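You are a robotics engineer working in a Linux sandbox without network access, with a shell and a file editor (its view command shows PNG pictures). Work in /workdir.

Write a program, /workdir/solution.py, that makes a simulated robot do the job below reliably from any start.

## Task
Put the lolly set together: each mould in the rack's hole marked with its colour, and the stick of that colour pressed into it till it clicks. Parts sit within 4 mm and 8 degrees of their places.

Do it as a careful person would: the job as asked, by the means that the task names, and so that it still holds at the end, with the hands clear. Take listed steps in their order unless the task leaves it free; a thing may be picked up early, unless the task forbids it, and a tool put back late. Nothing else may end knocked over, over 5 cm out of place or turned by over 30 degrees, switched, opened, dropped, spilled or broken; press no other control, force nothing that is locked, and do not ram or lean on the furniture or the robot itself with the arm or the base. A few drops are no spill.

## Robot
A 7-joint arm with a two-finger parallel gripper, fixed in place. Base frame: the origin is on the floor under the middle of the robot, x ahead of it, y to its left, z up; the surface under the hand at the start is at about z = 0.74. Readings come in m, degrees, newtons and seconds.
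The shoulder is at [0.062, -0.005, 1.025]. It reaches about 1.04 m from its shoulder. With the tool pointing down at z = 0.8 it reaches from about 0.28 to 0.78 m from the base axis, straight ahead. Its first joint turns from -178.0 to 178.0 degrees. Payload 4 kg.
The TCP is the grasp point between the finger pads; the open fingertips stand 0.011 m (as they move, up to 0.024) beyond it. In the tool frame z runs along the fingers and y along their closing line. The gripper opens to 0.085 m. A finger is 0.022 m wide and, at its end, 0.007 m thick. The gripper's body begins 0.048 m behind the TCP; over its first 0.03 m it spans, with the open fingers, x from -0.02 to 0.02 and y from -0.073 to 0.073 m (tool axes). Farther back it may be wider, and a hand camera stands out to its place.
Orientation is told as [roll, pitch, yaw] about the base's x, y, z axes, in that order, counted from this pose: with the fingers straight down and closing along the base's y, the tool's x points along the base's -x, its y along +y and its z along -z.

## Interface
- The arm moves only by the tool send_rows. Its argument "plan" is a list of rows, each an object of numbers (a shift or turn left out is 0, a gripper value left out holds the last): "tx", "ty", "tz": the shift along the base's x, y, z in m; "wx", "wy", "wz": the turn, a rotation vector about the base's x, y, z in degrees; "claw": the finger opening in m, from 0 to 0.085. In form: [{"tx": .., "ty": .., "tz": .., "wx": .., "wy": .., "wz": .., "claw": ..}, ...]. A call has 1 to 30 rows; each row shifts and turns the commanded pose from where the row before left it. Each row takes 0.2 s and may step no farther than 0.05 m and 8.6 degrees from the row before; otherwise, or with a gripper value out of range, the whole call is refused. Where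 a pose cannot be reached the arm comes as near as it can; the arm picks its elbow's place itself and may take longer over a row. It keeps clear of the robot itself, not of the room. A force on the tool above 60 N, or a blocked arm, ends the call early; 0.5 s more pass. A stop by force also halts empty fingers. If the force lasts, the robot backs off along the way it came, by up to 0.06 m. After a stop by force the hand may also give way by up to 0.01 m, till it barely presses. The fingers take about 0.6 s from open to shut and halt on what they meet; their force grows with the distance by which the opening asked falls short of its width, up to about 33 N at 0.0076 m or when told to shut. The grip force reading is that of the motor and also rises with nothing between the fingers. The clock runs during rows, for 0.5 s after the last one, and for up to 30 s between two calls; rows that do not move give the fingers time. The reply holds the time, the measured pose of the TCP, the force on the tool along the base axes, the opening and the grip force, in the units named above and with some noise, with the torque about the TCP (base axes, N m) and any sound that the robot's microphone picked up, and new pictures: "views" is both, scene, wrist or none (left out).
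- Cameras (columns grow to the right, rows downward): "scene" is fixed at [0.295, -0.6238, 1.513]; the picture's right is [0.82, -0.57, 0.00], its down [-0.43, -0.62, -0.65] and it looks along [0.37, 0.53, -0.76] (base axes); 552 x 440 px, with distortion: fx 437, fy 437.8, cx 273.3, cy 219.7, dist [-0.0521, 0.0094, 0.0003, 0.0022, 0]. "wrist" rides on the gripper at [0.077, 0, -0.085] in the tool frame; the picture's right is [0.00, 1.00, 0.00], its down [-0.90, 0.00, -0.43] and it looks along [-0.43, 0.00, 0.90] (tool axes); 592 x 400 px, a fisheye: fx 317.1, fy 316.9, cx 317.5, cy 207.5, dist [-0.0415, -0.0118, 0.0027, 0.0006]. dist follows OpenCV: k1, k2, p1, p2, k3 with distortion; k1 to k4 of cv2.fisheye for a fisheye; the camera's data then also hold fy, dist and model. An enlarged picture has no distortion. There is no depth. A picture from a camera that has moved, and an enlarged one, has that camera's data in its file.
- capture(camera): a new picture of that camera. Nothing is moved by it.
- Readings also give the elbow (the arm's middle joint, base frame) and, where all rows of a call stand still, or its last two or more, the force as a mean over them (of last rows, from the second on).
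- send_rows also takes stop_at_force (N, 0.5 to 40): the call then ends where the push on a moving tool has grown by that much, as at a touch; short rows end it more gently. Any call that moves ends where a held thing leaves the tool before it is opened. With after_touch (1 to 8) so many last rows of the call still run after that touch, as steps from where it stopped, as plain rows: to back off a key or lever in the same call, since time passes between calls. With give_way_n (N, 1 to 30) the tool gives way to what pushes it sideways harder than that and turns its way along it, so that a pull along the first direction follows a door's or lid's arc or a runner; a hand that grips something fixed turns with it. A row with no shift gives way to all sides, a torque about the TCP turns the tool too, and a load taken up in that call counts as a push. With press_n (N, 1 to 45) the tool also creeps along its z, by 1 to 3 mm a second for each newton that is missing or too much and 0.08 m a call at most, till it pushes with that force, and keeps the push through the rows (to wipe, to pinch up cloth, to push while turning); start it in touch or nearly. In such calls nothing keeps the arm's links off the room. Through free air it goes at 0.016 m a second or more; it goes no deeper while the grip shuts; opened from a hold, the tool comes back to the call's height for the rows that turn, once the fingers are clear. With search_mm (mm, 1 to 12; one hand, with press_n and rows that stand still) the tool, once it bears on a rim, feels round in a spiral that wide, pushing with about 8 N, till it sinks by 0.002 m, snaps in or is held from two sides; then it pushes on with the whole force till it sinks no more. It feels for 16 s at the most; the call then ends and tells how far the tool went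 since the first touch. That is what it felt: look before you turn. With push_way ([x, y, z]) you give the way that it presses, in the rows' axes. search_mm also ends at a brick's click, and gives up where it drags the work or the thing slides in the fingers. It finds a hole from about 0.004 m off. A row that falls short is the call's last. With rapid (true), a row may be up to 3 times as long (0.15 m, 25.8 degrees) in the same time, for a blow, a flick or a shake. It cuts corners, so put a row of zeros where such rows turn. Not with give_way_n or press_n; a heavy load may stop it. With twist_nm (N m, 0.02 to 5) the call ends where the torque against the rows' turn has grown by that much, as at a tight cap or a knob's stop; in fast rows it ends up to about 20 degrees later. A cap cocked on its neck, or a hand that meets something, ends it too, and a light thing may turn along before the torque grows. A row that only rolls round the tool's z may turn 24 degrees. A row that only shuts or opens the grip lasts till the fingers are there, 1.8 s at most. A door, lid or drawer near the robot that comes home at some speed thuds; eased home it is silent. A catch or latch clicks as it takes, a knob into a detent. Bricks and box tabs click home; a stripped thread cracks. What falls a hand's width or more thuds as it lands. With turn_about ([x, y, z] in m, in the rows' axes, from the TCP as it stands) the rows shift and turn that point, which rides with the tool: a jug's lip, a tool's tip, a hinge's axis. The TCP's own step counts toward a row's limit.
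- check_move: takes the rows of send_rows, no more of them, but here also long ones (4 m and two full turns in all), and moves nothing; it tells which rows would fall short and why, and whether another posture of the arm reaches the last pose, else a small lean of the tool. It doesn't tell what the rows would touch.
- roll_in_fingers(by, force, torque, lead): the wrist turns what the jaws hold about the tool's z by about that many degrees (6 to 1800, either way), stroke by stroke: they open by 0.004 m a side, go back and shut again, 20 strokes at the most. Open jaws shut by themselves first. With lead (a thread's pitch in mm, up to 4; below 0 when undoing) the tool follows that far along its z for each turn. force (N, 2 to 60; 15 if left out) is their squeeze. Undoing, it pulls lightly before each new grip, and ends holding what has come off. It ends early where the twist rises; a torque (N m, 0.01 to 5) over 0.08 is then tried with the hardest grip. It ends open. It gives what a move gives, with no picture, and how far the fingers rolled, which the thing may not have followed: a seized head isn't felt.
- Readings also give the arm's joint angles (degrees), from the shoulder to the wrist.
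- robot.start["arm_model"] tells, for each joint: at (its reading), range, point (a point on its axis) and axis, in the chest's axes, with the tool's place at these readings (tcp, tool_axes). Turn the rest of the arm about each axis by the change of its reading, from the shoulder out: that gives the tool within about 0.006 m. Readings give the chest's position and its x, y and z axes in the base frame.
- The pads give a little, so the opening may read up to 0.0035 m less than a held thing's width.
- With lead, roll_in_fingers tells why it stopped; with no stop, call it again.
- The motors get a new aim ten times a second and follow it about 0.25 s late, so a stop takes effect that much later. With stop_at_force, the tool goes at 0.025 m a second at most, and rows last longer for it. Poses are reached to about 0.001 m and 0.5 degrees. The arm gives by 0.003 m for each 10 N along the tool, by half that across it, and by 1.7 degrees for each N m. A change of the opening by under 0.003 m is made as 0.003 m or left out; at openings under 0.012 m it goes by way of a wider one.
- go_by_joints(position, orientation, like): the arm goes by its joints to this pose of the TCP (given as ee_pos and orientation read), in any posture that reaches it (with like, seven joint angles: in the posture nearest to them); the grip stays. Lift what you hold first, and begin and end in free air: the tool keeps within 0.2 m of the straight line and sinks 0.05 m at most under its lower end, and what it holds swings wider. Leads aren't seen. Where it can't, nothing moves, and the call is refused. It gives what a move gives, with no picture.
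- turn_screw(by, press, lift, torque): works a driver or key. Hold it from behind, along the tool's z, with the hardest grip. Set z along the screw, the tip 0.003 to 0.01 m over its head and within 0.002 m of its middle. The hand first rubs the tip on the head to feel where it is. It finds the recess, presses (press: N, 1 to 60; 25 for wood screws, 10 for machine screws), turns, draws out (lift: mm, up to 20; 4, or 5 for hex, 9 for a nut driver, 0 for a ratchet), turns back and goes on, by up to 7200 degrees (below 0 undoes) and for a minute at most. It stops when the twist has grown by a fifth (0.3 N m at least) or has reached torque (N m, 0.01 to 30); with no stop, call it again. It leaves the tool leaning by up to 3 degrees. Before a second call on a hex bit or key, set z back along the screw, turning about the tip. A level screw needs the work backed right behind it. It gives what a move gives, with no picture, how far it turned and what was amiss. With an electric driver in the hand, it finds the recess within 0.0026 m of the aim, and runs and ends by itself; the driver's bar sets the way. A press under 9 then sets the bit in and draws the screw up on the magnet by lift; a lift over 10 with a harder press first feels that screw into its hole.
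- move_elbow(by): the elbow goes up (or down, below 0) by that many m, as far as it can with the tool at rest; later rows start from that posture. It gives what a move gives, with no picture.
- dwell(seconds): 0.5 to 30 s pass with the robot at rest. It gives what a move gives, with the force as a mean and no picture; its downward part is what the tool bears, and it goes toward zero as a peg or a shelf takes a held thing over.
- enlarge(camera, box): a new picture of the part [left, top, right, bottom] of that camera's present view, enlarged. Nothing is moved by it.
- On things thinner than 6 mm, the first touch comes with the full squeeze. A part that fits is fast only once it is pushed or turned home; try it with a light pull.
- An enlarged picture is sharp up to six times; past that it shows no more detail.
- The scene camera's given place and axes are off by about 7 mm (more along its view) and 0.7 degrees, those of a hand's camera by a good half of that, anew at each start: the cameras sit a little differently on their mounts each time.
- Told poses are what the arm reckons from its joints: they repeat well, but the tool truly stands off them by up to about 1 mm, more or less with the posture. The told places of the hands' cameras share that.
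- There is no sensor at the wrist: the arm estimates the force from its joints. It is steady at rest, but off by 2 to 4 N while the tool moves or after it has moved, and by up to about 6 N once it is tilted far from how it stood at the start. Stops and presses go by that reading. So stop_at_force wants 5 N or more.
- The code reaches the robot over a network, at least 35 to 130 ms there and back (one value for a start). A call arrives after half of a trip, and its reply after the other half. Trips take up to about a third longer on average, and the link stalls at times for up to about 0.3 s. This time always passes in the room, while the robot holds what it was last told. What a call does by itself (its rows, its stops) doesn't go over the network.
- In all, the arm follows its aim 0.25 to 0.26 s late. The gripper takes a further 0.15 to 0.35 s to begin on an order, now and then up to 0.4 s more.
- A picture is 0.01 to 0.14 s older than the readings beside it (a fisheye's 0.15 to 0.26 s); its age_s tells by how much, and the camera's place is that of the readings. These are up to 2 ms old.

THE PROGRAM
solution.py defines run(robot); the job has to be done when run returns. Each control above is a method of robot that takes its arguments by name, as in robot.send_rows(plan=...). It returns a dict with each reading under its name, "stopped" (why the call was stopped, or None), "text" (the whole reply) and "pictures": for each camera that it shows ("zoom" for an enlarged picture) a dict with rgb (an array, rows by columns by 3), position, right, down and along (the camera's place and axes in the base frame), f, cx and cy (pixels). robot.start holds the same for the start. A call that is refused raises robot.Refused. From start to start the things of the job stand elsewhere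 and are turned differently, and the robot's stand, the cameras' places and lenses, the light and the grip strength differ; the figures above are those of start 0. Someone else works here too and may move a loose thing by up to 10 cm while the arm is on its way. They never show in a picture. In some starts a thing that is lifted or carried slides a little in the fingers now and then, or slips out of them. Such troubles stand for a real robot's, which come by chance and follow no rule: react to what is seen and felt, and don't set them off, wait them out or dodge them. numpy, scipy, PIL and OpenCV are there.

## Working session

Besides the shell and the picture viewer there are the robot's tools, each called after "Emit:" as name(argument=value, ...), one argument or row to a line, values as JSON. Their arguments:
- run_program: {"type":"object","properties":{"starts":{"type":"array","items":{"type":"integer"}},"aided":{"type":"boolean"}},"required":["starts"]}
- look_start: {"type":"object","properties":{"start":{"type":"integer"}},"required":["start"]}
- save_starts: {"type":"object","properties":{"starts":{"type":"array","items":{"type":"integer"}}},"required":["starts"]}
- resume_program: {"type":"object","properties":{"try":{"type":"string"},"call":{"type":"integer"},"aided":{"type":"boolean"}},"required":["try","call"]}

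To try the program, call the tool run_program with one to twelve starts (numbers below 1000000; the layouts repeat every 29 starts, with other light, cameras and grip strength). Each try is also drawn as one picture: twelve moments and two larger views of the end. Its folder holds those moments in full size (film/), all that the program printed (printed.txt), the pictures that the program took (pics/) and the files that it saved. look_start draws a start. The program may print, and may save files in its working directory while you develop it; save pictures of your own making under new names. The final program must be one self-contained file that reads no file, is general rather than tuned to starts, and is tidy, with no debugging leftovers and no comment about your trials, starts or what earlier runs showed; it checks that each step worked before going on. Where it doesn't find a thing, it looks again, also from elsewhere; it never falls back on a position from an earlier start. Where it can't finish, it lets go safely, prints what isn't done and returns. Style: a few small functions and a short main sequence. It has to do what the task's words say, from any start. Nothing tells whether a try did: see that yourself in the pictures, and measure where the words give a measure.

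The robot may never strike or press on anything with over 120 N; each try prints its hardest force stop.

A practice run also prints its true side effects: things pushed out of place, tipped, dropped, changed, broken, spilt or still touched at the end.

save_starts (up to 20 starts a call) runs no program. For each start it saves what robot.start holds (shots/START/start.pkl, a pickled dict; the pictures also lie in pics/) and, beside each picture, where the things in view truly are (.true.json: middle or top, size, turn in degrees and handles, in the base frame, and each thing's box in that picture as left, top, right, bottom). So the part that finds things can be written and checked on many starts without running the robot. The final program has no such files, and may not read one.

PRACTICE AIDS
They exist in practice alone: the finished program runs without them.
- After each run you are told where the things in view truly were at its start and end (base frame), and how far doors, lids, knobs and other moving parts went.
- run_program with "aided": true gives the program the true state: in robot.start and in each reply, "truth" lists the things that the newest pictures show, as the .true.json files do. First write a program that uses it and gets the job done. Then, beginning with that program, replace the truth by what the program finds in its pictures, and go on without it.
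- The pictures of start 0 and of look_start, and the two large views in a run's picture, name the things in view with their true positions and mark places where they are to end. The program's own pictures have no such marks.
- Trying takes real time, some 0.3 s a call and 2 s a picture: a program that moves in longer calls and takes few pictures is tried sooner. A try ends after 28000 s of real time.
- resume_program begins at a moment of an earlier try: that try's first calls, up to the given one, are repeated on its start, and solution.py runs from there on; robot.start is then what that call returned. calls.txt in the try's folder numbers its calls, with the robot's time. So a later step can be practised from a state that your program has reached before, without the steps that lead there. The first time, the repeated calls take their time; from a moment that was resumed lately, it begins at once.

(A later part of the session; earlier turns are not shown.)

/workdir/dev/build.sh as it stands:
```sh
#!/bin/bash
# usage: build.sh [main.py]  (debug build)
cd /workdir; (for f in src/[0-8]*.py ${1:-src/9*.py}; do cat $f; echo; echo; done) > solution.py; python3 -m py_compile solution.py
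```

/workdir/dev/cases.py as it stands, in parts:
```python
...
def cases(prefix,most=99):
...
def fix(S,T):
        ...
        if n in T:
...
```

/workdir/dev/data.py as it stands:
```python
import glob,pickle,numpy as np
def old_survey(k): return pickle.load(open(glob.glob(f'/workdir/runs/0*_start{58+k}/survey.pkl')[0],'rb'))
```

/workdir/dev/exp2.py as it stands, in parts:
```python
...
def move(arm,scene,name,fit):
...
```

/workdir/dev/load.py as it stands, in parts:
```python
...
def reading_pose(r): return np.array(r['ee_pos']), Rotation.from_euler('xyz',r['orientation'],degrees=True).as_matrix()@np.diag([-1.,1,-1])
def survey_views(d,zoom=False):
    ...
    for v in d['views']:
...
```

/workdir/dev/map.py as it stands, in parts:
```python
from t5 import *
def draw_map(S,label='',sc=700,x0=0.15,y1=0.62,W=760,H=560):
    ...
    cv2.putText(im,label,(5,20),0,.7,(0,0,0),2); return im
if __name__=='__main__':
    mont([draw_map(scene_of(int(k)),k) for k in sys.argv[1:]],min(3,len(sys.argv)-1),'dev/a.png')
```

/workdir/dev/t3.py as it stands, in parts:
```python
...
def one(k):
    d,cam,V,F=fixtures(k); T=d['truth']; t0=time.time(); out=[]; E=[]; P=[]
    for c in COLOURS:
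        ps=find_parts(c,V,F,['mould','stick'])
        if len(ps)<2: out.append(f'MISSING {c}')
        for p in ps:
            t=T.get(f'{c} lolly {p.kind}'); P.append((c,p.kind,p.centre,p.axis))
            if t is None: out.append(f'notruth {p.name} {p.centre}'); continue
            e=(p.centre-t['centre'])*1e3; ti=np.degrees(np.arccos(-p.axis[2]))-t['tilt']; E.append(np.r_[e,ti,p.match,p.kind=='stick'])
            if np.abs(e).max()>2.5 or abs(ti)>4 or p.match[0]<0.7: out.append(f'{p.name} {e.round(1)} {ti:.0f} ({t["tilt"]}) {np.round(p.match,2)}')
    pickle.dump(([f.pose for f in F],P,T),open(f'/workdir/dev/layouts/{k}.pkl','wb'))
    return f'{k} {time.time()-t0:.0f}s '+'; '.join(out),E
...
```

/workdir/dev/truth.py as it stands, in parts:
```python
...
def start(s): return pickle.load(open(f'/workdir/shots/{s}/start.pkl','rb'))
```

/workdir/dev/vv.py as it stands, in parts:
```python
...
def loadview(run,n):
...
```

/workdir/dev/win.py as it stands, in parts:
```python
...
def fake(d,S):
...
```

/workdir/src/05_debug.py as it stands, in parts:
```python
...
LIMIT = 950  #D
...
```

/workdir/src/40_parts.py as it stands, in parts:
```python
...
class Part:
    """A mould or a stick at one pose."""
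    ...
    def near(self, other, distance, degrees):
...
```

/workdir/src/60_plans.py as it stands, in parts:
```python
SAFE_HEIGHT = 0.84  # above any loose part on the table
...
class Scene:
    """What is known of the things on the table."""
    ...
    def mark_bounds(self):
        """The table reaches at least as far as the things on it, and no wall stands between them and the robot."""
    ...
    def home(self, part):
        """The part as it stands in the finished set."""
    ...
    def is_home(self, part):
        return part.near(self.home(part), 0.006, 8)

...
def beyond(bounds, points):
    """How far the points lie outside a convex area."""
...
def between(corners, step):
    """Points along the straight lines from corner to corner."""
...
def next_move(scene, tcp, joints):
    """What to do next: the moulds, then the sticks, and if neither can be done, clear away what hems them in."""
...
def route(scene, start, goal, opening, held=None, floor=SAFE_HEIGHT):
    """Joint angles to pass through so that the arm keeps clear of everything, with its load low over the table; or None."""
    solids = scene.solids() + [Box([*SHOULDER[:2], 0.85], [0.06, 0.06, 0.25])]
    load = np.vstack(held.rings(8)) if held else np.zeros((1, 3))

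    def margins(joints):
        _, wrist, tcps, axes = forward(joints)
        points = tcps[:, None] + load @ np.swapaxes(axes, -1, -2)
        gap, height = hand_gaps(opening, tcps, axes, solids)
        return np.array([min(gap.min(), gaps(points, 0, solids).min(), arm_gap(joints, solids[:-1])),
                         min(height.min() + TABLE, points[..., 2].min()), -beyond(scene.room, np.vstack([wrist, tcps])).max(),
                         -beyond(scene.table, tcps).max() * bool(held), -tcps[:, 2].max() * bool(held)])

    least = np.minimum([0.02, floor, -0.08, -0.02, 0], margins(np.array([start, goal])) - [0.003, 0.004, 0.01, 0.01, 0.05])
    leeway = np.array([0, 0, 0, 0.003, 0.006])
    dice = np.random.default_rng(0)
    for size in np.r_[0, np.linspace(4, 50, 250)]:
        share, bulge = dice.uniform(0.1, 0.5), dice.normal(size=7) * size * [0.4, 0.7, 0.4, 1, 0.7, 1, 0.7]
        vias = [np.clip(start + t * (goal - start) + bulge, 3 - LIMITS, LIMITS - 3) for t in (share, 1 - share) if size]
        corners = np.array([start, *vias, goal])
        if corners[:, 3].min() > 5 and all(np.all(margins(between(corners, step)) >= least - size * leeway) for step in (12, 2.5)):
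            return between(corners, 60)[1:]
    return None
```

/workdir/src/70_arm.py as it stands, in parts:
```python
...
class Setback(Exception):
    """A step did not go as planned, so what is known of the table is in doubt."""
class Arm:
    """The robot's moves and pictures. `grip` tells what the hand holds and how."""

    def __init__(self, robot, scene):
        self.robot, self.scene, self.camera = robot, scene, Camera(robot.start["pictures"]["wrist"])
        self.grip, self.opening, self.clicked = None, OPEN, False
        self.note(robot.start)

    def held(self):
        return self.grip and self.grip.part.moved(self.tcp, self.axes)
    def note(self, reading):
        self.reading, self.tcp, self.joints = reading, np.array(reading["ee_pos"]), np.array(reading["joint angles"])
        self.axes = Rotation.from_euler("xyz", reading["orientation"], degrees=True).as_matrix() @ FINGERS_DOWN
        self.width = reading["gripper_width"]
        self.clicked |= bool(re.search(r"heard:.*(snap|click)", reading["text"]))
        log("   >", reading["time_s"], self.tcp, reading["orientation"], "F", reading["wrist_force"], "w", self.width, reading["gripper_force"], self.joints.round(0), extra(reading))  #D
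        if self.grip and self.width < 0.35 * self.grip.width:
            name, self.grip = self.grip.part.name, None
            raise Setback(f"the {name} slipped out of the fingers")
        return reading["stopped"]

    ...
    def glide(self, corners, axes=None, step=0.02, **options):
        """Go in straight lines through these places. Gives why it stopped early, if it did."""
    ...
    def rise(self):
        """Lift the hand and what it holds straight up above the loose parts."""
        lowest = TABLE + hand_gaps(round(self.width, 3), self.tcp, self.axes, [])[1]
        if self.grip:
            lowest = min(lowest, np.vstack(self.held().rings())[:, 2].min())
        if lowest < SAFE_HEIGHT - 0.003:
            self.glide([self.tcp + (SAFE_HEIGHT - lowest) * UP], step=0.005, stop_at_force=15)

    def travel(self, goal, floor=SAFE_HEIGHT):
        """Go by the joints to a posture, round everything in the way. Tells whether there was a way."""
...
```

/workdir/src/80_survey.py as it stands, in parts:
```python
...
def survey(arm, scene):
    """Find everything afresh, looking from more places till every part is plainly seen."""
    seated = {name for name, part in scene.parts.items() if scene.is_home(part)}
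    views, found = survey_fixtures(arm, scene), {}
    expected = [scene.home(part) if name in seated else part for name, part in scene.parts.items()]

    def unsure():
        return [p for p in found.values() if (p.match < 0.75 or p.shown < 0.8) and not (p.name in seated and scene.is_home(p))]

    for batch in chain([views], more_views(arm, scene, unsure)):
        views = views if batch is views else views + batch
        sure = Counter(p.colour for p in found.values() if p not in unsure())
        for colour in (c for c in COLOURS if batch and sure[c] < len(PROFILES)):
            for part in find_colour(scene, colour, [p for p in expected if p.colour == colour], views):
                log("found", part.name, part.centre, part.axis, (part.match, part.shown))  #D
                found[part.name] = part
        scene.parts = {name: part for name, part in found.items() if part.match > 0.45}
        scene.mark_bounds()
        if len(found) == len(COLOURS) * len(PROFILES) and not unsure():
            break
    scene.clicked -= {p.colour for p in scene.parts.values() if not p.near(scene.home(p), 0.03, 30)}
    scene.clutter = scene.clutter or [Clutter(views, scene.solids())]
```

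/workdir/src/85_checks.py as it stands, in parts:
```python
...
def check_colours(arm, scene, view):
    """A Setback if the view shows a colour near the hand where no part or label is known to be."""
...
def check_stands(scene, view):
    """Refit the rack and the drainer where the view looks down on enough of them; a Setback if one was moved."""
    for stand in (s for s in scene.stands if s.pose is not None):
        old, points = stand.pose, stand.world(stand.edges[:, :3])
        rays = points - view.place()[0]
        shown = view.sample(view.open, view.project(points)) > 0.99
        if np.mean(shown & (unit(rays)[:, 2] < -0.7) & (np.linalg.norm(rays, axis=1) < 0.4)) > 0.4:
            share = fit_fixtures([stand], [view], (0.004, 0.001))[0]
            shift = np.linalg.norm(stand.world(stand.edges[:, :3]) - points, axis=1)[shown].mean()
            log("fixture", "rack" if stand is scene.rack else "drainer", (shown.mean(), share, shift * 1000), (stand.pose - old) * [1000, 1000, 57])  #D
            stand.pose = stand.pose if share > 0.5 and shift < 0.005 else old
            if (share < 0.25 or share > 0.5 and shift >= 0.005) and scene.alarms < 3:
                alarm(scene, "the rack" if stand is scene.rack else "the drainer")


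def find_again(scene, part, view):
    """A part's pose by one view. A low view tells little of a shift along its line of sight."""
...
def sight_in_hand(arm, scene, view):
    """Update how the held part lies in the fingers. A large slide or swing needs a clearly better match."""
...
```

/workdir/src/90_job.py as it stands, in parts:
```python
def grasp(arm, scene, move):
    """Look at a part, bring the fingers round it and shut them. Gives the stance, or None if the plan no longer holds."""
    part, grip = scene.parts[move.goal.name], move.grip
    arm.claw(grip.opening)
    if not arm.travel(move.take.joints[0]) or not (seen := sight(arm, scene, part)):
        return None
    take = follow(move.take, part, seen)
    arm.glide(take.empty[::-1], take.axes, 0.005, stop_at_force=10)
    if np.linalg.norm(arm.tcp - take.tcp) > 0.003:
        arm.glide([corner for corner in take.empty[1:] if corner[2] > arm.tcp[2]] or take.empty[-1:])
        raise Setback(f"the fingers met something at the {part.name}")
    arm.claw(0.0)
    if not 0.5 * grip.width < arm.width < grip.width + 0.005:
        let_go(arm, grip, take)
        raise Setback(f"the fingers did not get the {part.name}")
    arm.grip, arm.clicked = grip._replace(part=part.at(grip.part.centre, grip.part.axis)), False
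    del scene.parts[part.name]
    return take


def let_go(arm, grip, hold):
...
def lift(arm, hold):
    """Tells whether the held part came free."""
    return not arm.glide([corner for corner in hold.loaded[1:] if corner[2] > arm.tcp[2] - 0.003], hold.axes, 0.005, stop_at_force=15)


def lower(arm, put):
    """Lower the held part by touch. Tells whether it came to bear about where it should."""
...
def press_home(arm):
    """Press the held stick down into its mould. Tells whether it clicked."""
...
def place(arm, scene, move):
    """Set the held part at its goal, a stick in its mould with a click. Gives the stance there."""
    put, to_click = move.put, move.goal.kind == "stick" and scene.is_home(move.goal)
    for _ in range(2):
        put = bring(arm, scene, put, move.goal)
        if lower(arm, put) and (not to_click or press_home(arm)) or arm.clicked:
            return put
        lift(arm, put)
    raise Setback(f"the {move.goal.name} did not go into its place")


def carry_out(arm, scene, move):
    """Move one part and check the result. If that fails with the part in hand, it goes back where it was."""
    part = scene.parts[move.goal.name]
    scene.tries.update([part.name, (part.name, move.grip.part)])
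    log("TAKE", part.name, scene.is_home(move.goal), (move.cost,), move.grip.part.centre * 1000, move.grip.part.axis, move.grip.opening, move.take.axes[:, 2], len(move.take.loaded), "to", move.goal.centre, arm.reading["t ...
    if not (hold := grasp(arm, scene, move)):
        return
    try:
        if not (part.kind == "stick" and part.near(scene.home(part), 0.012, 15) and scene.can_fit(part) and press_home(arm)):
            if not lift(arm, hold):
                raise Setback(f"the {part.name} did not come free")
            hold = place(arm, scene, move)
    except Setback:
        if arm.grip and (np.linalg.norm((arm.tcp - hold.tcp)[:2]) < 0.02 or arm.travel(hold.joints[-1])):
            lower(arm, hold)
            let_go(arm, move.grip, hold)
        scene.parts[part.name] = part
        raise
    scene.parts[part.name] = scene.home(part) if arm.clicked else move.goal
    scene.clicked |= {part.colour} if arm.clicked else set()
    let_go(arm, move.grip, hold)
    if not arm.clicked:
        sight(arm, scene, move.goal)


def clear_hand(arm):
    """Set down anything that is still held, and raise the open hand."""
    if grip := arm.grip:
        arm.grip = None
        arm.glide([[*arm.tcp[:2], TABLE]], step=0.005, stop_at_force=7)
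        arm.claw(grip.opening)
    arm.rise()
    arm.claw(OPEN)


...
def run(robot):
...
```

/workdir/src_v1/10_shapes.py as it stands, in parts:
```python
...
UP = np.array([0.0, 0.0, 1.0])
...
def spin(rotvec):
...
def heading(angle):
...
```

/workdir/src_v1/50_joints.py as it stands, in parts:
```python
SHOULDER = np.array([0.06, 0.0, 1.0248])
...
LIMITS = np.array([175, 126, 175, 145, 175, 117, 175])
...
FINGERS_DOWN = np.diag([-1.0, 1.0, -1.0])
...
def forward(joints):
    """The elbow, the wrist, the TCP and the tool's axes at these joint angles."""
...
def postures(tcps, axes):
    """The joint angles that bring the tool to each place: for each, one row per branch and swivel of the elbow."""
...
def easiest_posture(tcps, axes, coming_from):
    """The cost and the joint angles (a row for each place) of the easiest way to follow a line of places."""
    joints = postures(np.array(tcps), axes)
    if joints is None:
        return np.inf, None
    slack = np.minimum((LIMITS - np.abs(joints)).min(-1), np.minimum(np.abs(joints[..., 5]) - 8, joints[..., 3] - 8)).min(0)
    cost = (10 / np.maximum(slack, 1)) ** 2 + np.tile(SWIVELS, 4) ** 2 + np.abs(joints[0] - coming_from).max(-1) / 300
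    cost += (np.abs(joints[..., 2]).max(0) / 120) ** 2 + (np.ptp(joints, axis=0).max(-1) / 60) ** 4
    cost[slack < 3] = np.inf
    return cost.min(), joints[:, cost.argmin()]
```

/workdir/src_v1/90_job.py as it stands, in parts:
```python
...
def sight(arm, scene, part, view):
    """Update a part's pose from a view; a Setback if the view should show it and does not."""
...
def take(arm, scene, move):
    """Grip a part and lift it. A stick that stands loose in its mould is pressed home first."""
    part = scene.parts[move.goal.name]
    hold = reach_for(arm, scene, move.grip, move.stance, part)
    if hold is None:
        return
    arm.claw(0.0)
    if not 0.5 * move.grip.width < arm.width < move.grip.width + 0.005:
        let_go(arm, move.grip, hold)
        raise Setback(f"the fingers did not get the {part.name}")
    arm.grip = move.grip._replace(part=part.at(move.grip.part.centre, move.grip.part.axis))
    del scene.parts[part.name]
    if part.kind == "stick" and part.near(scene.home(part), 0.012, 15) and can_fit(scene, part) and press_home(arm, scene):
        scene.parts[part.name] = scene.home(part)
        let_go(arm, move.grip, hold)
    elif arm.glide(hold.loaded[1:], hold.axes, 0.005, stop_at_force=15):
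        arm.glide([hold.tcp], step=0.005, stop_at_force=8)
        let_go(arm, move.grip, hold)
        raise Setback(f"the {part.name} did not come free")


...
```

```bash
cd /workdir && python3 - <<'EOF'
def sub(p, *pairs):
    s=open(p).read()
    for a,b in pairs:
        assert s.count(a)==1,(p,a,s.count(a))
        s=s.replace(a,b)
    open(p,'w').write(s)
sub('src/60_plans.py',('part.near(self.home(part), 0.006, 8)','part.near(self.home(part), 0.012, 10)'))
sub('src/80_survey.py',
('''    expected = [scene.home(part) if name in seated else part for name, part in scene.parts.items()]
''','''    for name in sorted(seated):
        scene.parts[name] = scene.home(scene.parts[name])
    expected = list(scene.parts.values())
'''),
('if not p.near(scene.home(p), 0.03, 30)}','if not scene.is_home(p)}'))
s=open('src/90_job.py').read()
a,b=s.index('def carry_out'),s.index('def clear_hand')
s=s[:a]+'''def transfer(arm, scene, move, take):
    """Lift the gripped part and place it. If that fails, it goes back where it was. Gives the stance at the goal."""
    if not lift(arm, take):
        arm.glide([take.tcp], step=0.005, stop_at_force=8)
        let_go(arm, move.grip, take)
        raise Setback(f"the {move.goal.name} did not come free")
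    try:
        return place(arm, scene, move)
    except Setback:
        if arm.grip and arm.travel(take.joints[-1]):
            lower(arm, take)
            let_go(arm, move.grip, take)
        raise


def carry_out(arm, scene, move):
    """Move one part and check the result. A stick that stands loose in its mould is only pressed."""
    part = scene.parts[move.goal.name]
    scene.tries.update([part.name, (part.name, move.grip.part)])
    log("TAKE", part.name, scene.is_home(move.goal), (move.cost,), move.grip.part.centre * 1000, move.grip.part.axis, move.grip.opening, move.take.axes[:, 2], len(move.take.loaded), "to", move.goal.centre, arm.reading["time_s"])  #D
    if hold := grasp(arm, scene, move):
        if not (scene.is_home(part) and press_home(arm)):
            hold = transfer(arm, scene, move, hold)
        scene.parts[part.name] = scene.home(part) if arm.clicked else move.goal
        scene.clicked |= {part.colour} if arm.clicked else set()
        let_go(arm, move.grip, hold)
        if not arm.clicked:
            sight(arm, scene, move.goal)


'''+s[b:]
open('src/90_job.py','w').write(s)
sub('src/90_job.py',
('arm.glide([corner for corner in hold.loaded[1:] if corner[2] > arm.tcp[2] - 0.003], hold.axes','arm.glide(hold.loaded[1:], hold.axes'),
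('arm.glide([corner for corner in take.empty[1:] if corner[2] > arm.tcp[2]] or take.empty[-1:])','arm.glide(take.empty[1:] if arm.tcp[2] < take.empty[1, 2] else take.empty[2:])'),
('or arm.clicked:\n            return put','or to_click and arm.clicked:\n            return put'))
sub('src/70_arm.py',('''        self.clicked |= bool(re''','''        self.clicked |= bool(self.grip and self.grip.part.kind == "stick" and re'''))
EOF
cat > dev/mock.py <<'EOF'
"""kinematic mock: runs the job logic on true layouts with perception stubbed"""
from load import *
import load as L, os
def scene_of(k,S=None):
    poses,P,T=pickle.load(open(f'/workdir/dev/layouts/{k}.pkl','rb')); S=S or Scene()
    for f,p in zip(S.fixtures,poses): f.pose=p
    for c,kind,ce,ax in P:
        p=Part(c,kind,ce,ax); t=T.get(p.name.replace(' ',' lolly '))
        if t: p.centre=np.array(t['centre'])
        S.parts[p.name]=p
    S.mark_bounds(); return S
class Robot:
    class Refused(Exception): pass
    def __init__(s):
        s.q=np.array([23,15,-18,85,5,80,137.]); _,_,s.p,s.R=forward(s.q); s.w=.085; s.t=0; s.start=s.r(); s.start['pictures']={'wrist':None}; s.want=0
    def r(s,stopped=None,text=''):
        j=postures(s.p[None],s.R)
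        if j is not None: s.q=j[0][np.abs(j[0]-s.q).max(1).argmin()] if np.abs(forward(s.q)[2]-s.p).max()>.002 else s.q
        return dict(ee_pos=s.p,orientation=Rotation.from_matrix(s.R@FINGERS_DOWN).as_euler('xyz',degrees=True),gripper_width=s.w,text=text,stopped=stopped,time_s=round(s.t,1),wrist_force=0,gripper_force=0,**{'joint angles':s.q})
    def send_rows(s,plan,**o):
        assert 1<=len(plan)<=30
        st=None
        if o.get('stop_at_force')==7: plan=plan[:len(plan)//2]; st='force'
        for r in plan:
            d=np.array([r.get(k,0) for k in ('tx','ty','tz')]); w=np.array([r.get(k,0) for k in ('wx','wy','wz')]); assert np.linalg.norm(d)<=.05 and np.linalg.norm(w)<=8.6
            s.p=s.p+d; s.R=spin(np.radians(w))@s.R; s.t+=.2
            if 'claw' in r: s.w=r['claw'] or s.want; s.t+=.6
        s.t+=.6
        return s.r(st,'heard: snap' if 'press_n' in o else '')
    def go_by_joints(s,position,orientation,like):
        q=np.array(like); s.t+=1+np.abs(q-s.q).max()/20; s.q=q; _,_,s.p,s.R=forward(q); return s.r()
def one(k):
    R=Robot(); out=[]; t0=time.time()
    L.Camera=lambda p:None; L.Arm.view=lambda s:None
    L.survey=lambda a,S:S.parts or scene_of(k,S); L.sight=lambda a,S,p:p
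    L.sight_in_hand=L.check_stands=L.check_colours=lambda *a:None
    def log(*a):
        if a[0]=='TAKE':
            ax=a[5]; R.want=cur[0].grip.width
            if 'stick' in a[1] or a[3][0]>4 or not a[2]: out.append(f"{'' if a[2] else 'RE-'}{a[1][:2]}{a[1].split()[1][0]} b{np.degrees(np.arctan2(ax[0],ax[2])):.0f}w{R.want*1e3:.0f} {a[3][0]:.1f}")
        elif a[0] in('NOROUTE','SETBACK','ANEW'): out.append(' '.join(map(str,a[:1+(a[0]=='SETBACK')])))
    L.log=log; cur=[0]; L.print=lambda s:out.append(s)
    def nm(*a): cur[0]=next_move(*a); return cur[0]
    L.next_move=nm; run(R)
    return f'{k} {time.time()-t0:.0f}s sim{R.t:.0f} '+'; '.join(out)
if __name__=='__main__':
    from multiprocessing import Pool
    for l in Pool(2).imap(one,[int(a) for a in sys.argv[1:]] or range(29)): print(l,flush=True)
EOF
sed -i 's/^from t5 import/from mock import/' dev/map.py; OMP_NUM_THREADS=1 timeout 570 python3 dev/mock.py
```

```text
0 43s sim493 RE-pus b-115w8 5.5; pus b-70w16 3.6; pis b-70w16 4.5; RE-yes b-105w8 5.3; yes b-78w16 3.4; RE-grs b-115w8 5.6; grs b-70w16 3.7; RE-ors b105w8 5.5; ors b-70w16 4.1; The lolly set is put together.
1 38s sim476 ors b0w16 0.8; RE-pis b-145w8 6.5; pis b-70w16 3.7; RE-yes b-115w8 5.5; yes b-78w16 3.5; RE-grs b115w8 5.2; grs b-70w16 3.7; NOROUTE; SETBACK there is no way to carry the green stick; Looking again, as there is no way to carry the green stick.; RE-pus b-105w8 5.2; pus b-78w16 3.4; Not done: green stick.
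2 67s sim521 RE-pis b105w8 5.8; pis b-70w16 3.7; RE-pus b130w8 5.9; pus b-70w16 3.5; RE-yes b105w8 5.4; yes b70w16 3.6; RE-grs b115w8 5.3; grs b-70w16 3.5; RE-ors b-130w8 5.9; ors b-70w16 3.7; The lolly set is put together.
3 71s sim512 RE-pus b130w8 5.7; pus b-70w16 3.5; RE-ors b115w8 6.3; ors b-70w16 3.5; RE-yes b-130w8 5.8; yes b78w16 3.6; RE-grs b-115w8 6.3; grs b55w16 3.9; RE-pis b-115w8 5.9; pis b-70w16 3.6; The lolly set is put together.
4 35s sim516 pis b-70w16 4.1; RE-ors b115w8 5.7; ors b-70w16 3.7; RE-yes b-115w47 6.0; yes b-78w16 3.6; RE-grs b130w8 5.7; grs b-70w16 3.9; RE-pus b-115w8 5.3; pus b-70w16 3.5; The lolly set is put together.
5 42s sim482 grs b-78w16 6.7; NOROUTE; SETBACK there is no way to carry the green stick; Looking again, as there is no way to carry the green stick.; RE-pus b0w10 8.5; pus b-70w16 3.4; RE-pis b-115w8 5.6; pis b-78w16 3.4; RE-ors b-130w8 5.3; ors b-78w16 3.6; RE-yes b-115w8 5.2; yes b-78w16 3.4; Not done: green stick.
6 21s sim437 pus b-78w16 4.5; grs b70w16 3.7; NOROUTE; SETBACK there is no way to carry the green stick; Looking again, as there is no way to carry the green stick.; RE-yes b0w10 8.5; yes b55w16 3.5; RE-pis b-115w8 5.2; pis b-70w16 3.5; RE-ors b-145w8 5.1; ors b-70w16 3.7; Not done: green stick.
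7 69s sim480 pis b-78w16 4.1; RE-ors b-115w8 6.7; ors b-70w16 3.6; NOROUTE; SETBACK there is no way to carry the orange stick; Looking again, as there is no way to carry the orange stick.; RE-pus b-115w8 6.0; pus b-78w16 3.6; RE-yes b-130w8 5.5; yes b-70w16 3.7; RE-grs b-130w8 6.3; grs b-70w16 3.7; Not done: orange stick.
8 25s sim472 pis b0w16 1.0; RE-grs b130w8 5.3; grs b-70w16 3.5; RE-yes b90w8 5.2; yes b62w16 3.5; RE-ors b130w8 5.7; ors b55w16 3.9; RE-pus b-130w8 5.5; pus b-70w16 3.5; The lolly set is put together.
9 33s sim487 grs b-78w16 3.5; RE-ors b-115w8 5.2; ors b-78w16 3.3; RE-pus b115w8 5.2; pus b-70w16 3.7; RE-yes b130w8 5.5; yes b-78w16 3.4; RE-pis b105w8 6.5; pis b55w16 3.9; The lolly set is put together.
10 52s sim534 RE-yes b130w8 5.3; yes b78w16 3.5; RE-ors b105w47 7.8; ors b62w16 3.7; RE-pis b-130w8 7.1; pis b70w16 4.0; RE-grs b115w8 7.2; grs b55w16 4.4; RE-pus b105w8 6.1; pus b-70w16 3.6; The lolly set is put together.
11 74s sim517 RE-grs b-115w8 5.3; grs b-70w16 3.5; RE-yes b-115w8 7.6; yes b-78w16 3.6; RE-pus b90w8 5.3; pus b55w16 3.4; RE-ors b130w8 5.5; ors b-70w16 3.6; RE-pis b-105w8 5.7; pis b-70w16 3.5; The lolly set is put together.
12 29s sim477 pus b-78w16 4.3; grs b-78w16 4.2; RE-pis b-115w8 5.7; pis b-70w16 3.5; RE-ors b105w8 5.4; ors b-70w16 3.7; RE-yes b-115w8 5.6; yes b-78w16 3.5; The lolly set is put together.
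13 54s sim516 RE-yes b0w10 9.5; yes b-78w16 3.4; RE-pus b-145w8 5.5; pus b-70w16 3.7; RE-grs b90w8 5.9; grs b55w16 3.5; RE-pis b130w8 4.8; pis b-70w16 3.5; RE-ors b-130w8 5.5; ors b-70w16 3.7; The lolly set is put together.
14 36s sim501 pus b-78w16 4.5; RE-grs b-115w47 6.6; grs b-78w16 3.4; RE-yes b145w8 7.5; yes b-78w16 3.4; RE-ors b-115w8 5.4; ors b-78w16 3.4; RE-pis b90w8 5.4; pis b70w16 3.4; The lolly set is put together.
15 36s sim509 yes b-78w16 4.5; RE-pus b-90w8 5.4; pus b-70w16 3.3; RE-ors b-105w16 8.0; ors b-78w16 3.4; RE-grs b-105w8 5.8; grs b-70w16 3.8; RE-pis b-115w8 5.4; pis b-70w16 3.5; The lolly set is put together.
16 36s sim505 RE-yes b-145w8 5.5; yes b-78w16 3.5; RE-grs b105w8 5.4; grs b55w16 3.5; RE-pis b-105w8 4.6; pis b-70w16 3.4; RE-pus b105w8 5.3; pus b55w16 3.5; RE-ors b130w8 4.9; ors b-70w16 3.6; The lolly set is put together.
17 42s sim442 yes b78w16 6.3; pus b-78w16 6.2; RE-pis b-130w8 5.6; pis b-78w16 3.5; RE-ors b-130w8 4.7; ors b-70w16 3.5; RE-grs b-130w8 5.0; grs b-70w16 3.6; The lolly set is put together.
18 26s sim498 ors b-78w16 5.0; grs b-78w16 4.0; RE-pus b130w8 5.4; pus b-78w16 3.5; RE-pis b-130w8 5.5; pis b-70w16 3.5; RE-yes b115w47 8.1; yes b78w16 3.4; The lolly set is put together.
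19 48s sim500 grs b-70w16 4.8; RE-pus b105w8 5.2; pus b78w16 3.5; RE-ors b-105w8 5.3; ors b-70w16 3.7; RE-pis b-115w8 6.4; pis b55w16 4.6; RE-yes b130w8 6.5; yes b-70w16 3.6; The lolly set is put together.
20 30s sim441 ors b0w16 0.9; grs b-78w16 3.5; RE-pus b-115w8 5.8; pus b-78w16 3.5; RE-yes b0w10 9.7; yes b70w16 3.6; RE-pis b-105w8 5.3; pis b70w16 4.0; The lolly set is put together.
21 22s sim462 yes b-78w16 4.6; pus b-78w16 7.4; RE-pis b0w10 8.9; pis b-70w16 3.8; RE-grs b90w8 5.2; grs b55w16 3.4; RE-ors b115w8 5.4; ors b55w16 3.9; The lolly set is put together.
22 82s sim521 RE-yes b-105w8 5.7; yes b-78w16 3.3; RE-grs b-145w8 5.4; grs b-78w16 3.6; RE-pis b-130w8 5.8; pis b-78w16 3.5; RE-pus b130w8 7.1; pus b-78w16 3.5; RE-ors b90w8 5.6; ors b55w16 3.5; The lolly set is put together.
23 30s sim512 pus b-78w16 6.0; RE-pis b115w8 5.3; pis b-70w16 3.7; RE-ors b115w47 6.1; ors b-78w16 3.8; RE-yes b105w8 5.2; yes b-78w16 3.7; RE-grs b-145w8 5.8; grs b-70w16 3.9; The lolly set is put together.
24 26s sim439 pus b-78w16 4.2; grs b70w16 3.7; RE-yes b130w8 5.1; yes b-70w16 3.5; RE-ors b-115w8 5.7; ors b-78w16 3.4; RE-pis b-105w8 5.5; pis b-78w16 3.4; The lolly set is put together.
25 17s sim417 grs b-78w16 5.4; ors b-70w16 4.1; pis b78w16 6.5; RE-pus b-130w8 5.7; pus b-78w16 3.5; RE-yes b-105w8 5.7; yes b-70w16 3.5; NOROUTE; SETBACK there is no way to carry the yellow stick; Looking again, as there is no way to carry the yellow stick.; Not done: yellow stick.
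26 29s sim510 pis b-78w16 3.8; RE-grs b-175w8 8.6; grs b-78w16 3.6; RE-pus b-115w8 5.4; pus b-78w16 3.3; RE-ors b-105w47 5.4; ors b-70w16 3.4; RE-yes b90w8 5.4; yes b55w16 3.4; The lolly set is put together.
```

```bash
cd /workdir && cat > dev/t12.py <<'EOF'
import mock; from mock import *
orig=L.route
def rt(scene,start,goal,opening,held=None,floor=SAFE_HEIGHT):
    t=time.time(); r=orig(scene,start,goal,opening,held,floor)
    if held and held.kind=='stick':
        path=between(np.array([start,goal]) if r is None else np.vstack([start,r]),3); _,w,p,R=forward(path)
        if r is None or np.abs(goal-start).max()>120 or p[:,2].max()>1.02: print(' ',r is not None,start.round(0),goal.round(0),'z %.2f %.2f'%(p[:,2].min(),p[:,2].max()),'table %.2f room %.2f'%(beyond(scene.table,p).max(),beyond(scene.room,np.vstack([w,p])).max()),'len %.0f'%(len(path)*3),'%.1fs'%(time.time()-t),flush=True)
    return r
L.route=rt
if __name__=='__main__':
    from multiprocessing import Pool
    for l in Pool(2).imap(one,[int(a) for a in sys.argv[1:]]): print(l[:20],flush=True)
EOF
OMP_NUM_THREADS=1 timeout 570 python3 dev/t12.py 1 5 6 7 25 8 9 12
```

```text
  False [-12.  35. -55. 135.  80.  69.  42.] [ 21.  58.  -0.  89. -99. -81.  34.] z 0.78 0.92 table 0.23 room 0.10 len 183 1.3s
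  True [-65.  38.  -0. 110. -48.  62. -34.] [ -3.  48.   0. 102. -82. -62.  32.] z 0.87 1.05 table 0.03 room 0.01 len 168 0.4s
  True [-4. 59.  9. 40.  3. 77. 30.] [-33.  34.   0.  90.  -3.  66. -99.] z 0.89 0.93 table -0.01 room -0.18 len 138 0.0s
  True [-64.  35.   0. 108. -44.  57. -44.] [ 13.  55.   9. 100. -89. -68.  26.] z 0.87 0.99 table 0.03 room 0.01 len 144 0.3s
  True [ 68.  37.  -0. 113.  48.  62.  32.] [-24.  48.   0. 104.  95. -70. -31.] z 0.87 1.07 table 0.04 room 0.04 len 165 0.8s
  True [-68.  38.   0. 101. -43.  59. -48.] [ 20.  56.   9.  95. -97. -71.  30.] z 0.87 0.96 table 0.03 room 0.05 len 135 0.2s
  True [ -9.  47.  20.  70. 141. -58.  -5.] [ 23.  27.  -0. 103.  -3.  60. -99.] z 0.89 1.00 table -0.02 room -0.01 len 159 0.4s
  True [ -2.  31.  14. 118. -49.  60. -31.] [ 62.  56.   9.  97. -91. -69.  29.] z 0.87 1.04 table -0.02 room 0.03 len 168 0.5s
  True [-67.  37.   0. 103. -43.  58. -47.] [ 33.  56.   9.  96. -97. -72.  30.] z 0.87 0.96 table 0.03 room 0.03 len 135 0.2s
  True [  52.   42.  -11.   85. -131.  -54.   -2.] [ 37.  34.  -0.  91.   3.  66. -81.] z 0.89 1.05 table 0.00 room 0.07 len 198 0.5s
  False [ 72.  39.   0. 107.  48.  63.  36.] [ 50.  47.   0. 107. -84. -65.  28.] z 0.76 0.93 table 0.20 room 0.14 len 138 1.0s
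  True [ 27.  56.  -9.  48.  -9.  74. -56.] [42. 32. -0. 95. 12. 63. 88.] z 0.89 0.96 table -0.02 room -0.02 len 150 0.0s
1 41s sim476 ors b0w
5 36s sim482 grs b-7
  False [ 86.  42. -11. 102. -99. -48.  52.] [81. 59.  9. 74. 70. 70. 51.] z 0.75 0.93 table 0.19 room 0.20 len 174 1.5s
  True [  66.   49.  -10.  105. -122.  -79.   20.] [ 34.  44.  -0.  90. -78.  48. -59.] z 0.87 0.98 table -0.01 room -0.07 len 138 0.2s
  True [ 63.  39.  -0. 107.  48.  63.  36.] [ 62.  48.  -0. 104. -74. -59.  29.] z 0.87 1.04 table 0.03 room 0.02 len 189 0.9s
  False [ 55.  36.  -0. 116.  47.  61.  30.] [ 33.  47.  -0. 106. -92. -68.  29.] z 0.76 0.93 table 0.16 room 0.06 len 144 1.0s
  True [-15.  42.   0. 102. -49.  64. -40.] [ 69.  50.  -0.  98. -83. -62.  34.] z 0.87 1.01 table 0.05 room 0.04 len 135 0.4s
6 38s sim437 pus b-7
  True [-31.  31.  14. 119. -49.  60. -30.] [-44.  56.  -0.  93.  98. -81. -31.] z 0.87 1.15 table 0.02 room 0.07 len 189 0.6s
  True [-57.  36.  54. 131. -86.  65. -34.] [ -17.   60.    9.   82. -109.  -80.   39.] z 0.87 0.98 table 0.02 room -0.00 len 153 0.3s
  True [-23.  48.  19.  65. 149. -62. -72.] [   8.   24.   -0.  109.   16.   55. -129.] z 0.89 0.96 table 0.01 room 0.04 len 144 0.0s
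  True [-118.   37.   -0.  116.  -73.   48.  -39.] [-88.  49.   0. 100.  89. -66. -33.] z 0.87 1.01 table 0.04 room 0.03 len 180 0.4s
  True [-47.  35.   0. 117. -47.  61. -28.] [ 45.  48.  -0. 102. -92. -68.  31.] z 0.87 1.15 table 0.04 room 0.00 len 174 0.9s
  True [-72.  28.  32. 133.  82. -43. -41.] [-102.   73.  -23.   51.  -52.   86.  -60.] z 0.87 1.22 table 0.10 room 0.06 len 219 1.6s
  True [ 59.  37.   0. 114.  48.  61.  31.] [-22.  44.   0. 115.  78. -64. -21.] z 0.87 1.03 table 0.06 room 0.03 len 162 0.3s
7 51s sim480 pis b-7
  True [-109.   36.   -0.  105.  -43.   58.  -46.] [-97.  63.  -0.  75.  95. -78. -44.] z 0.87 1.04 table 0.15 room 0.06 len 180 1.0s
  False [ 10.  37.   0. 114.  48.  61.  31.] [-17.  47.   0. 107. -90. -67.  28.] z 0.76 0.93 table 0.16 room 0.16 len 141 1.4s
25 30s sim417 grs b-
  True [ 62.  41.  -0. 103.  49.  64.  39.] [-33.  52. -10.  92.  95. -59. -39.] z 0.87 0.95 table -0.01 room 0.05 len 135 0.2s
  True [ 28.  43. -22.  93.  67.  57.  61.] [-36.  59.  -9.  86. 103. -75. -37.] z 0.87 0.96 table -0.03 room 0.00 len 144 0.1s
  True [-36.  43.  11. 110. 125. -73. -22.] [-29.  46.  -0.  96.  90. -53. 135.] z 0.87 0.94 table 0.03 room 0.07 len 165 0.0s
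  True [-20.  34.  13.  93. 150. -57. 145.] [  6.  29. -15. 102.  23.  60.  45.] z 0.89 0.98 table 0.02 room 0.03 len 141 0.1s
  True [36. 54.  0. 51.  6. 59. 19.] [  27.   36.    0.   90.   11.   70. -113.] z 0.89 0.93 table -0.01 room -0.01 len 141 0.0s
  True [-19.  39.  -0. 109. -48.  62. -34.] [ 41.  50.   0.  99. -80. -60.  34.] z 0.87 1.06 table -0.05 room -0.06 len 168 0.4s
8 32s sim472 pis b0w
  True [-64.  40.   0. 105. -49.  63. -37.] [-45.  48.  -0. 104.  81. -62. -30.] z 0.87 1.14 table 0.04 room 0.06 len 171 0.6s
  True [-60.  36.  -0. 106. -44.  58. -45.] [ 42.  57.   9.  91. -96. -71.  33.] z 0.87 0.99 table 0.03 room 0.03 len 135 0.4s
  True [30. 56.  9. 61.  5. 99. 20.] [-48.  59.   0.  85. -88.  77. 143.] z 0.87 0.97 table 0.01 room 0.05 len 132 0.0s
  True [ 19.  38. -38. 114.  92.  42.  65.] [-43.  64. -17.  75. 121. -82. -45.] z 0.87 0.94 table 0.04 room 0.04 len 138 0.0s
  True [  21.   22.   -0.  118. -144.  -45.    3.] [ 32.  43.   0.  75.  15.  69. -72.] z 0.89 1.02 table 0.07 room 0.02 len 180 0.3s
  True [  68.   48.   10.  110. -108.  -56.   28.] [ -28.   34.   -0.  115. -114.   35.  -36.] z 0.86 1.03 table 0.06 room 0.06 len 114 0.2s
9 37s sim487 grs b-7
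  True [-59.  37.  -0. 114. -48.  61. -31.] [-43.  50.   0.  98.  92. -67. -35.] z 0.87 1.16 table 0.05 room 0.02 len 177 0.6s
  True [-67.  39.   0. 108. -48.  63. -35.] [-38.  46.  -0. 108.  84. -65. -27.] z 0.87 1.12 table 0.09 room 0.07 len 195 0.4s
  True [-40.  32.  14. 117. -49.  60. -32.] [ 45.  53.   9. 105. -95. -71.  23.] z 0.87 1.02 table 0.03 room -0.03 len 174 0.3s
12 24s sim477 pus b-
```

```bash
cd /workdir && python3 - <<'EOF'
def sub(p, *pairs):
    s=open(p).read()
    for a,b in pairs:
        assert s.count(a)==1,(p,a,s.count(a))
        s=s.replace(a,b)
    open(p,'w').write(s)
sub('src/50_joints.py',
('''    cost[slack < 3] = np.inf
''','''    cost += 0.7 * (joints[0, :, 5] * coming_from[5] < 0)
    cost[slack < 3] = np.inf
'''))
open('src/50_joints.py','a').write('''

def steer(joints, tcps):
    """These rows of joint angles, with the shoulder and the elbow changed to bring the TCP to these places."""
    for _ in range(6):
        now = forward(joints)[2]
        slopes = np.stack([forward(joints + e)[2] - now for e in np.eye(7)[:4]], -1)
        steps = np.linalg.solve(np.swapaxes(slopes, 1, 2) @ slopes + 1e-6 * np.eye(4), np.swapaxes(slopes, 1, 2) @ (tcps - now)[..., None])
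        joints = np.clip(joints + np.pad(np.clip(steps[..., 0], -12, 12), ((0, 0), (0, 3))), 3 - LIMITS, LIMITS - 3)
    return joints


def paths(start, goal):
    """Joint angles from a start to a goal: the straight way, then ever wider ones with the TCP on a low arch."""
    yield 0, np.array([start, goal])
    shares = np.linspace(0, 1, int(np.abs(goal - start).max() / 35) + 4)[1:-1, None]
    ends = forward(np.array([start, goal]))[2] - SHOULDER
    polar = np.c_[np.hypot(ends[:, 0], ends[:, 1]), np.arctan2(ends[:, 1], ends[:, 0]), ends[:, 2]]
    arch, dice = np.sqrt(np.sin(np.pi * shares)), np.random.default_rng(0)
    for size in np.linspace(0, 1, 200):
        bulge = np.r_[dice.normal(size=2) * 0.15 * size, dice.uniform(0, 0.04 + 0.25 * size)]
        reach, bearing, height = (polar[0] + shares * (polar[1] - polar[0]) + arch * bulge).T
        joints = start + shares * (goal - start) + arch * dice.normal(size=7) * size * [0, 0, 30, 0, 50, 50, 50]
        yield size, np.vstack([start, steer(joints, SHOULDER + reach[:, None] * heading(bearing) + np.outer(height, UP)), goal])
''')
s=open('src/60_plans.py').read()
s=s[:s.index('    leeway = np.array(')]+'''    leeway = np.array([0, 0, 0, 0.2, 0.3])
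    for size, corners in paths(start, goal):
        if corners[:, 3].min() > 5 and all(np.all(margins(between(corners, step)) >= least - size * leeway) for step in (12, 2.5)):
            return between(corners, 60)[1:]
    return None
'''
open('src/60_plans.py','w').write(s)
EOF
cat > dev/t12.py <<'EOF'
import mock; from mock import *
orig=L.route; ST=[]
def rt(scene,start,goal,opening,held=None,floor=SAFE_HEIGHT):
    t=time.time(); r=orig(scene,start,goal,opening,held,floor)
    path=between(np.array([start,goal]) if r is None else np.vstack([start,r]),3); _,w,p,R=forward(path)
    if held: ST.append((p[:,2].max(),beyond(scene.table,p).max(),len(path)*3,start[5]*goal[5]<0))
    if r is None or held and (p[:,2].max()>1.02 or beyond(scene.table,p).max()>.06) or len(path)>90: print(' ',r is not None,bool(held),start.round(0),goal.round(0),'z %.2f %.2f'%(p[:,2].min(),p[:,2].max()),'table %.2f room %.2f'%(beyond(scene.table,p).max(),beyond(scene.room,np.vstack([w,p])).max()),'len %.0f'%(len(path)*3),'%.1fs'%(time.time()-t),flush=True)
    return r
L.route=rt
def two(k):
    ST.clear(); l=one(k); a=np.array(ST); return l[:14]+f" zmax {a[:,0].max():.2f} table {a[:,1].max():.2f} len {a[:,2].mean():.0f} flips {a[:,3].sum():.0f} "+l[-30:]
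if __name__=='__main__':
    from multiprocessing import Pool
    for l in Pool(2).imap(two,[int(a) for a in sys.argv[1:]]): print(l,flush=True)
EOF
OMP_NUM_THREADS=1 timeout 570 python3 dev/t12.py 1 5 6 7 25 8 9 12 3 20 27 28
```

```text
1 43s sim514 o zmax 0.95 table 0.03 len 95 flips 0 The lolly set is put together.
5 40s sim509 g zmax 0.96 table 0.04 len 100 flips 0 The lolly set is put together.
6 33s sim482 p zmax 0.95 table 0.04 len 100 flips 0 The lolly set is put together.
7 68s sim521 p zmax 0.95 table 0.06 len 100 flips 0 The lolly set is put together.
25 24s sim486  zmax 0.95 table 0.04 len 119 flips 0 The lolly set is put together.
  True False [ 37.  41.  23.  88. 150. -66. 138.] [  70.   46.  -10.   94. -132.  -75.   34.] z 0.87 1.03 table 0.08 room 0.14 len 300 0.0s
8 26s sim494 p zmax 0.94 table 0.02 len 77 flips 1 The lolly set is put together.
9 49s sim501 g zmax 0.95 table 0.05 len 96 flips 0 The lolly set is put together.
12 21s sim520  zmax 0.95 table 0.03 len 105 flips 0 The lolly set is put together.
  True True [-32.  38.  12. 105. 137. -68. -32.] [  38.   62.    9.   79. -114.  -85. -139.] z 0.87 0.98 table 0.01 room 0.05 len 273 0.2s
3 50s sim501 R zmax 0.98 table 0.06 len 99 flips 1 The lolly set is put together.
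20 43s sim473  zmax 0.95 table 0.05 len 101 flips 0 The lolly set is put together.
  True True [  37.   27.    0.  117. -140.  -56.   83.] [-10.  27.  16. 116. 143. -63. -10.] z 0.89 1.03 table 0.00 room -0.07 len 300 0.7s
  True False [-18.  32.  14. 112. 145. -64.  -6.] [  68.   49.    0.  106. -142.  -79.   17.] z 0.86 1.14 table 0.02 room 0.11 len 303 0.0s
27 55s sim565  zmax 1.03 table 0.06 len 118 flips 1 The lolly set is put together.
28 25s sim488  zmax 1.01 table 0.05 len 97 flips 1 The lolly set is put together.
```

```bash
cd /workdir
cat > dev/t13.py <<'EOF'
"""replay recorded views through the checks; and a survey on old survey data"""
from cases import *
from win import fake
import load as L, vv
def one(c):
    k,run,n,name,t,T=c; d,v,S,held=loadview(run,n); fix(S,T); a=fake(d,S); out=[]; L.log=lambda *x:out.append(x) if x[0] in('stray','fixture') else None; tc=np.array(t['centre']); msg=''
    try:
        if k=='s':
            if name not in S.parts or held or (name.endswith('stick') and S.is_home(S.parts[name])): return
            S.parts[name]=q=find_again(S,S.parts[name],v); e=np.linalg.norm(q.centre-tc)*1e3
        else:
            sight_in_hand(a,S,v); e=np.linalg.norm(a.held().centre-tc)*1e3
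        check_stands(S,v); check_colours(a,S,v)
    except Setback as s: msg=str(s); e=0
    odd=[x for x in out if x[0]=='stray' or x[2][1]<.6 or x[2][2]>3]
    if e>3 or msg or odd: return f"{run[-3:]} {n} {k} {name} e{e:.1f} {msg} {[(x[1],np.round(x[2],2)) for x in odd]}"
def sv(k):
    d=old_survey(k); cam,V=survey_views(d); S=Scene(); L.log=lambda *x:None
    class A: pass
    a=A(); a.robot=A(); a.robot.start=d['start']; a.camera=cam; a.tcp,a.axes=reading_pose(d['views'][2]['reading']); it=iter(V); n=[0]
    def look(*x,**k): n[0]+=1; return list(islice(it,1))
    a.look=look; t=time.time(); survey(a,S); r=f"{k} parts {len(S.parts)} looks {n[0]}/{len(V)} {time.time()-t:.0f}s"
    it=iter(V); n[0]=0; t=time.time(); survey(a,S); return r+f" again {len(S.parts)} looks {n[0]} {time.time()-t:.0f}s"
if __name__=='__main__':
    from multiprocessing import Pool
    for l in Pool(2).imap(one,cases('014',42)):
        if l: print(l)
    for l in Pool(2).imap(sv,[0,6]): print(l)
EOF
OMP_NUM_THREADS=1 timeout 570 python3 dev/t13.py
```

```text
116 14 i yellow mould e1.6  [('rack', array([0.77, 0.53, 0.47]))]
116 18 i green mould e1.9  [('rack', array([0.88, 0.52, 0.14]))]
119 14 i yellow mould e0.6  [('rack', array([0.57, 0.38, 0.91]))]
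119 39 i yellow stick e7.1  []
122 18 i yellow mould e1.0  [('rack', array([0.69, 0.38, 0.7 ]))]
122 23 s purple mould e1.6  [('rack', array([0.41, 0.57, 0.67]))]
122 26 i orange mould e1.4  [('rack', array([0.8 , 0.57, 0.62]))]
122 35 i green stick e3.4  []
122 39 i yellow stick e4.1  []
122 40 i yellow stick e8.2  []
136 26 i green mould e1.8  [('rack', array([0.75, 0.47, 0.15]))]
136 30 i orange stick e3.3  [('rack', array([0.76, 0.56, 0.88]))]
136 37 s pink stick e5.4  []
136 38 s pink stick e11.3  []
136 39 s pink stick e4.5  []
0 parts 10 looks 7/8 35s again 10 looks 6 5s
6 parts 10 looks 9/8 57s again 10 looks 9 4s
```

```bash
cd /workdir && sed -i 's/stand.pose if share > 0.5 and shift < 0.005 else old/stand.pose if share > 0.35 and shift < 0.005 else old/; s/if (share < 0.25 or share > 0.5/if (share < 0.2 or share > 0.5/' src/85_checks.py && dev/build.sh
```

```text
(no output)
```

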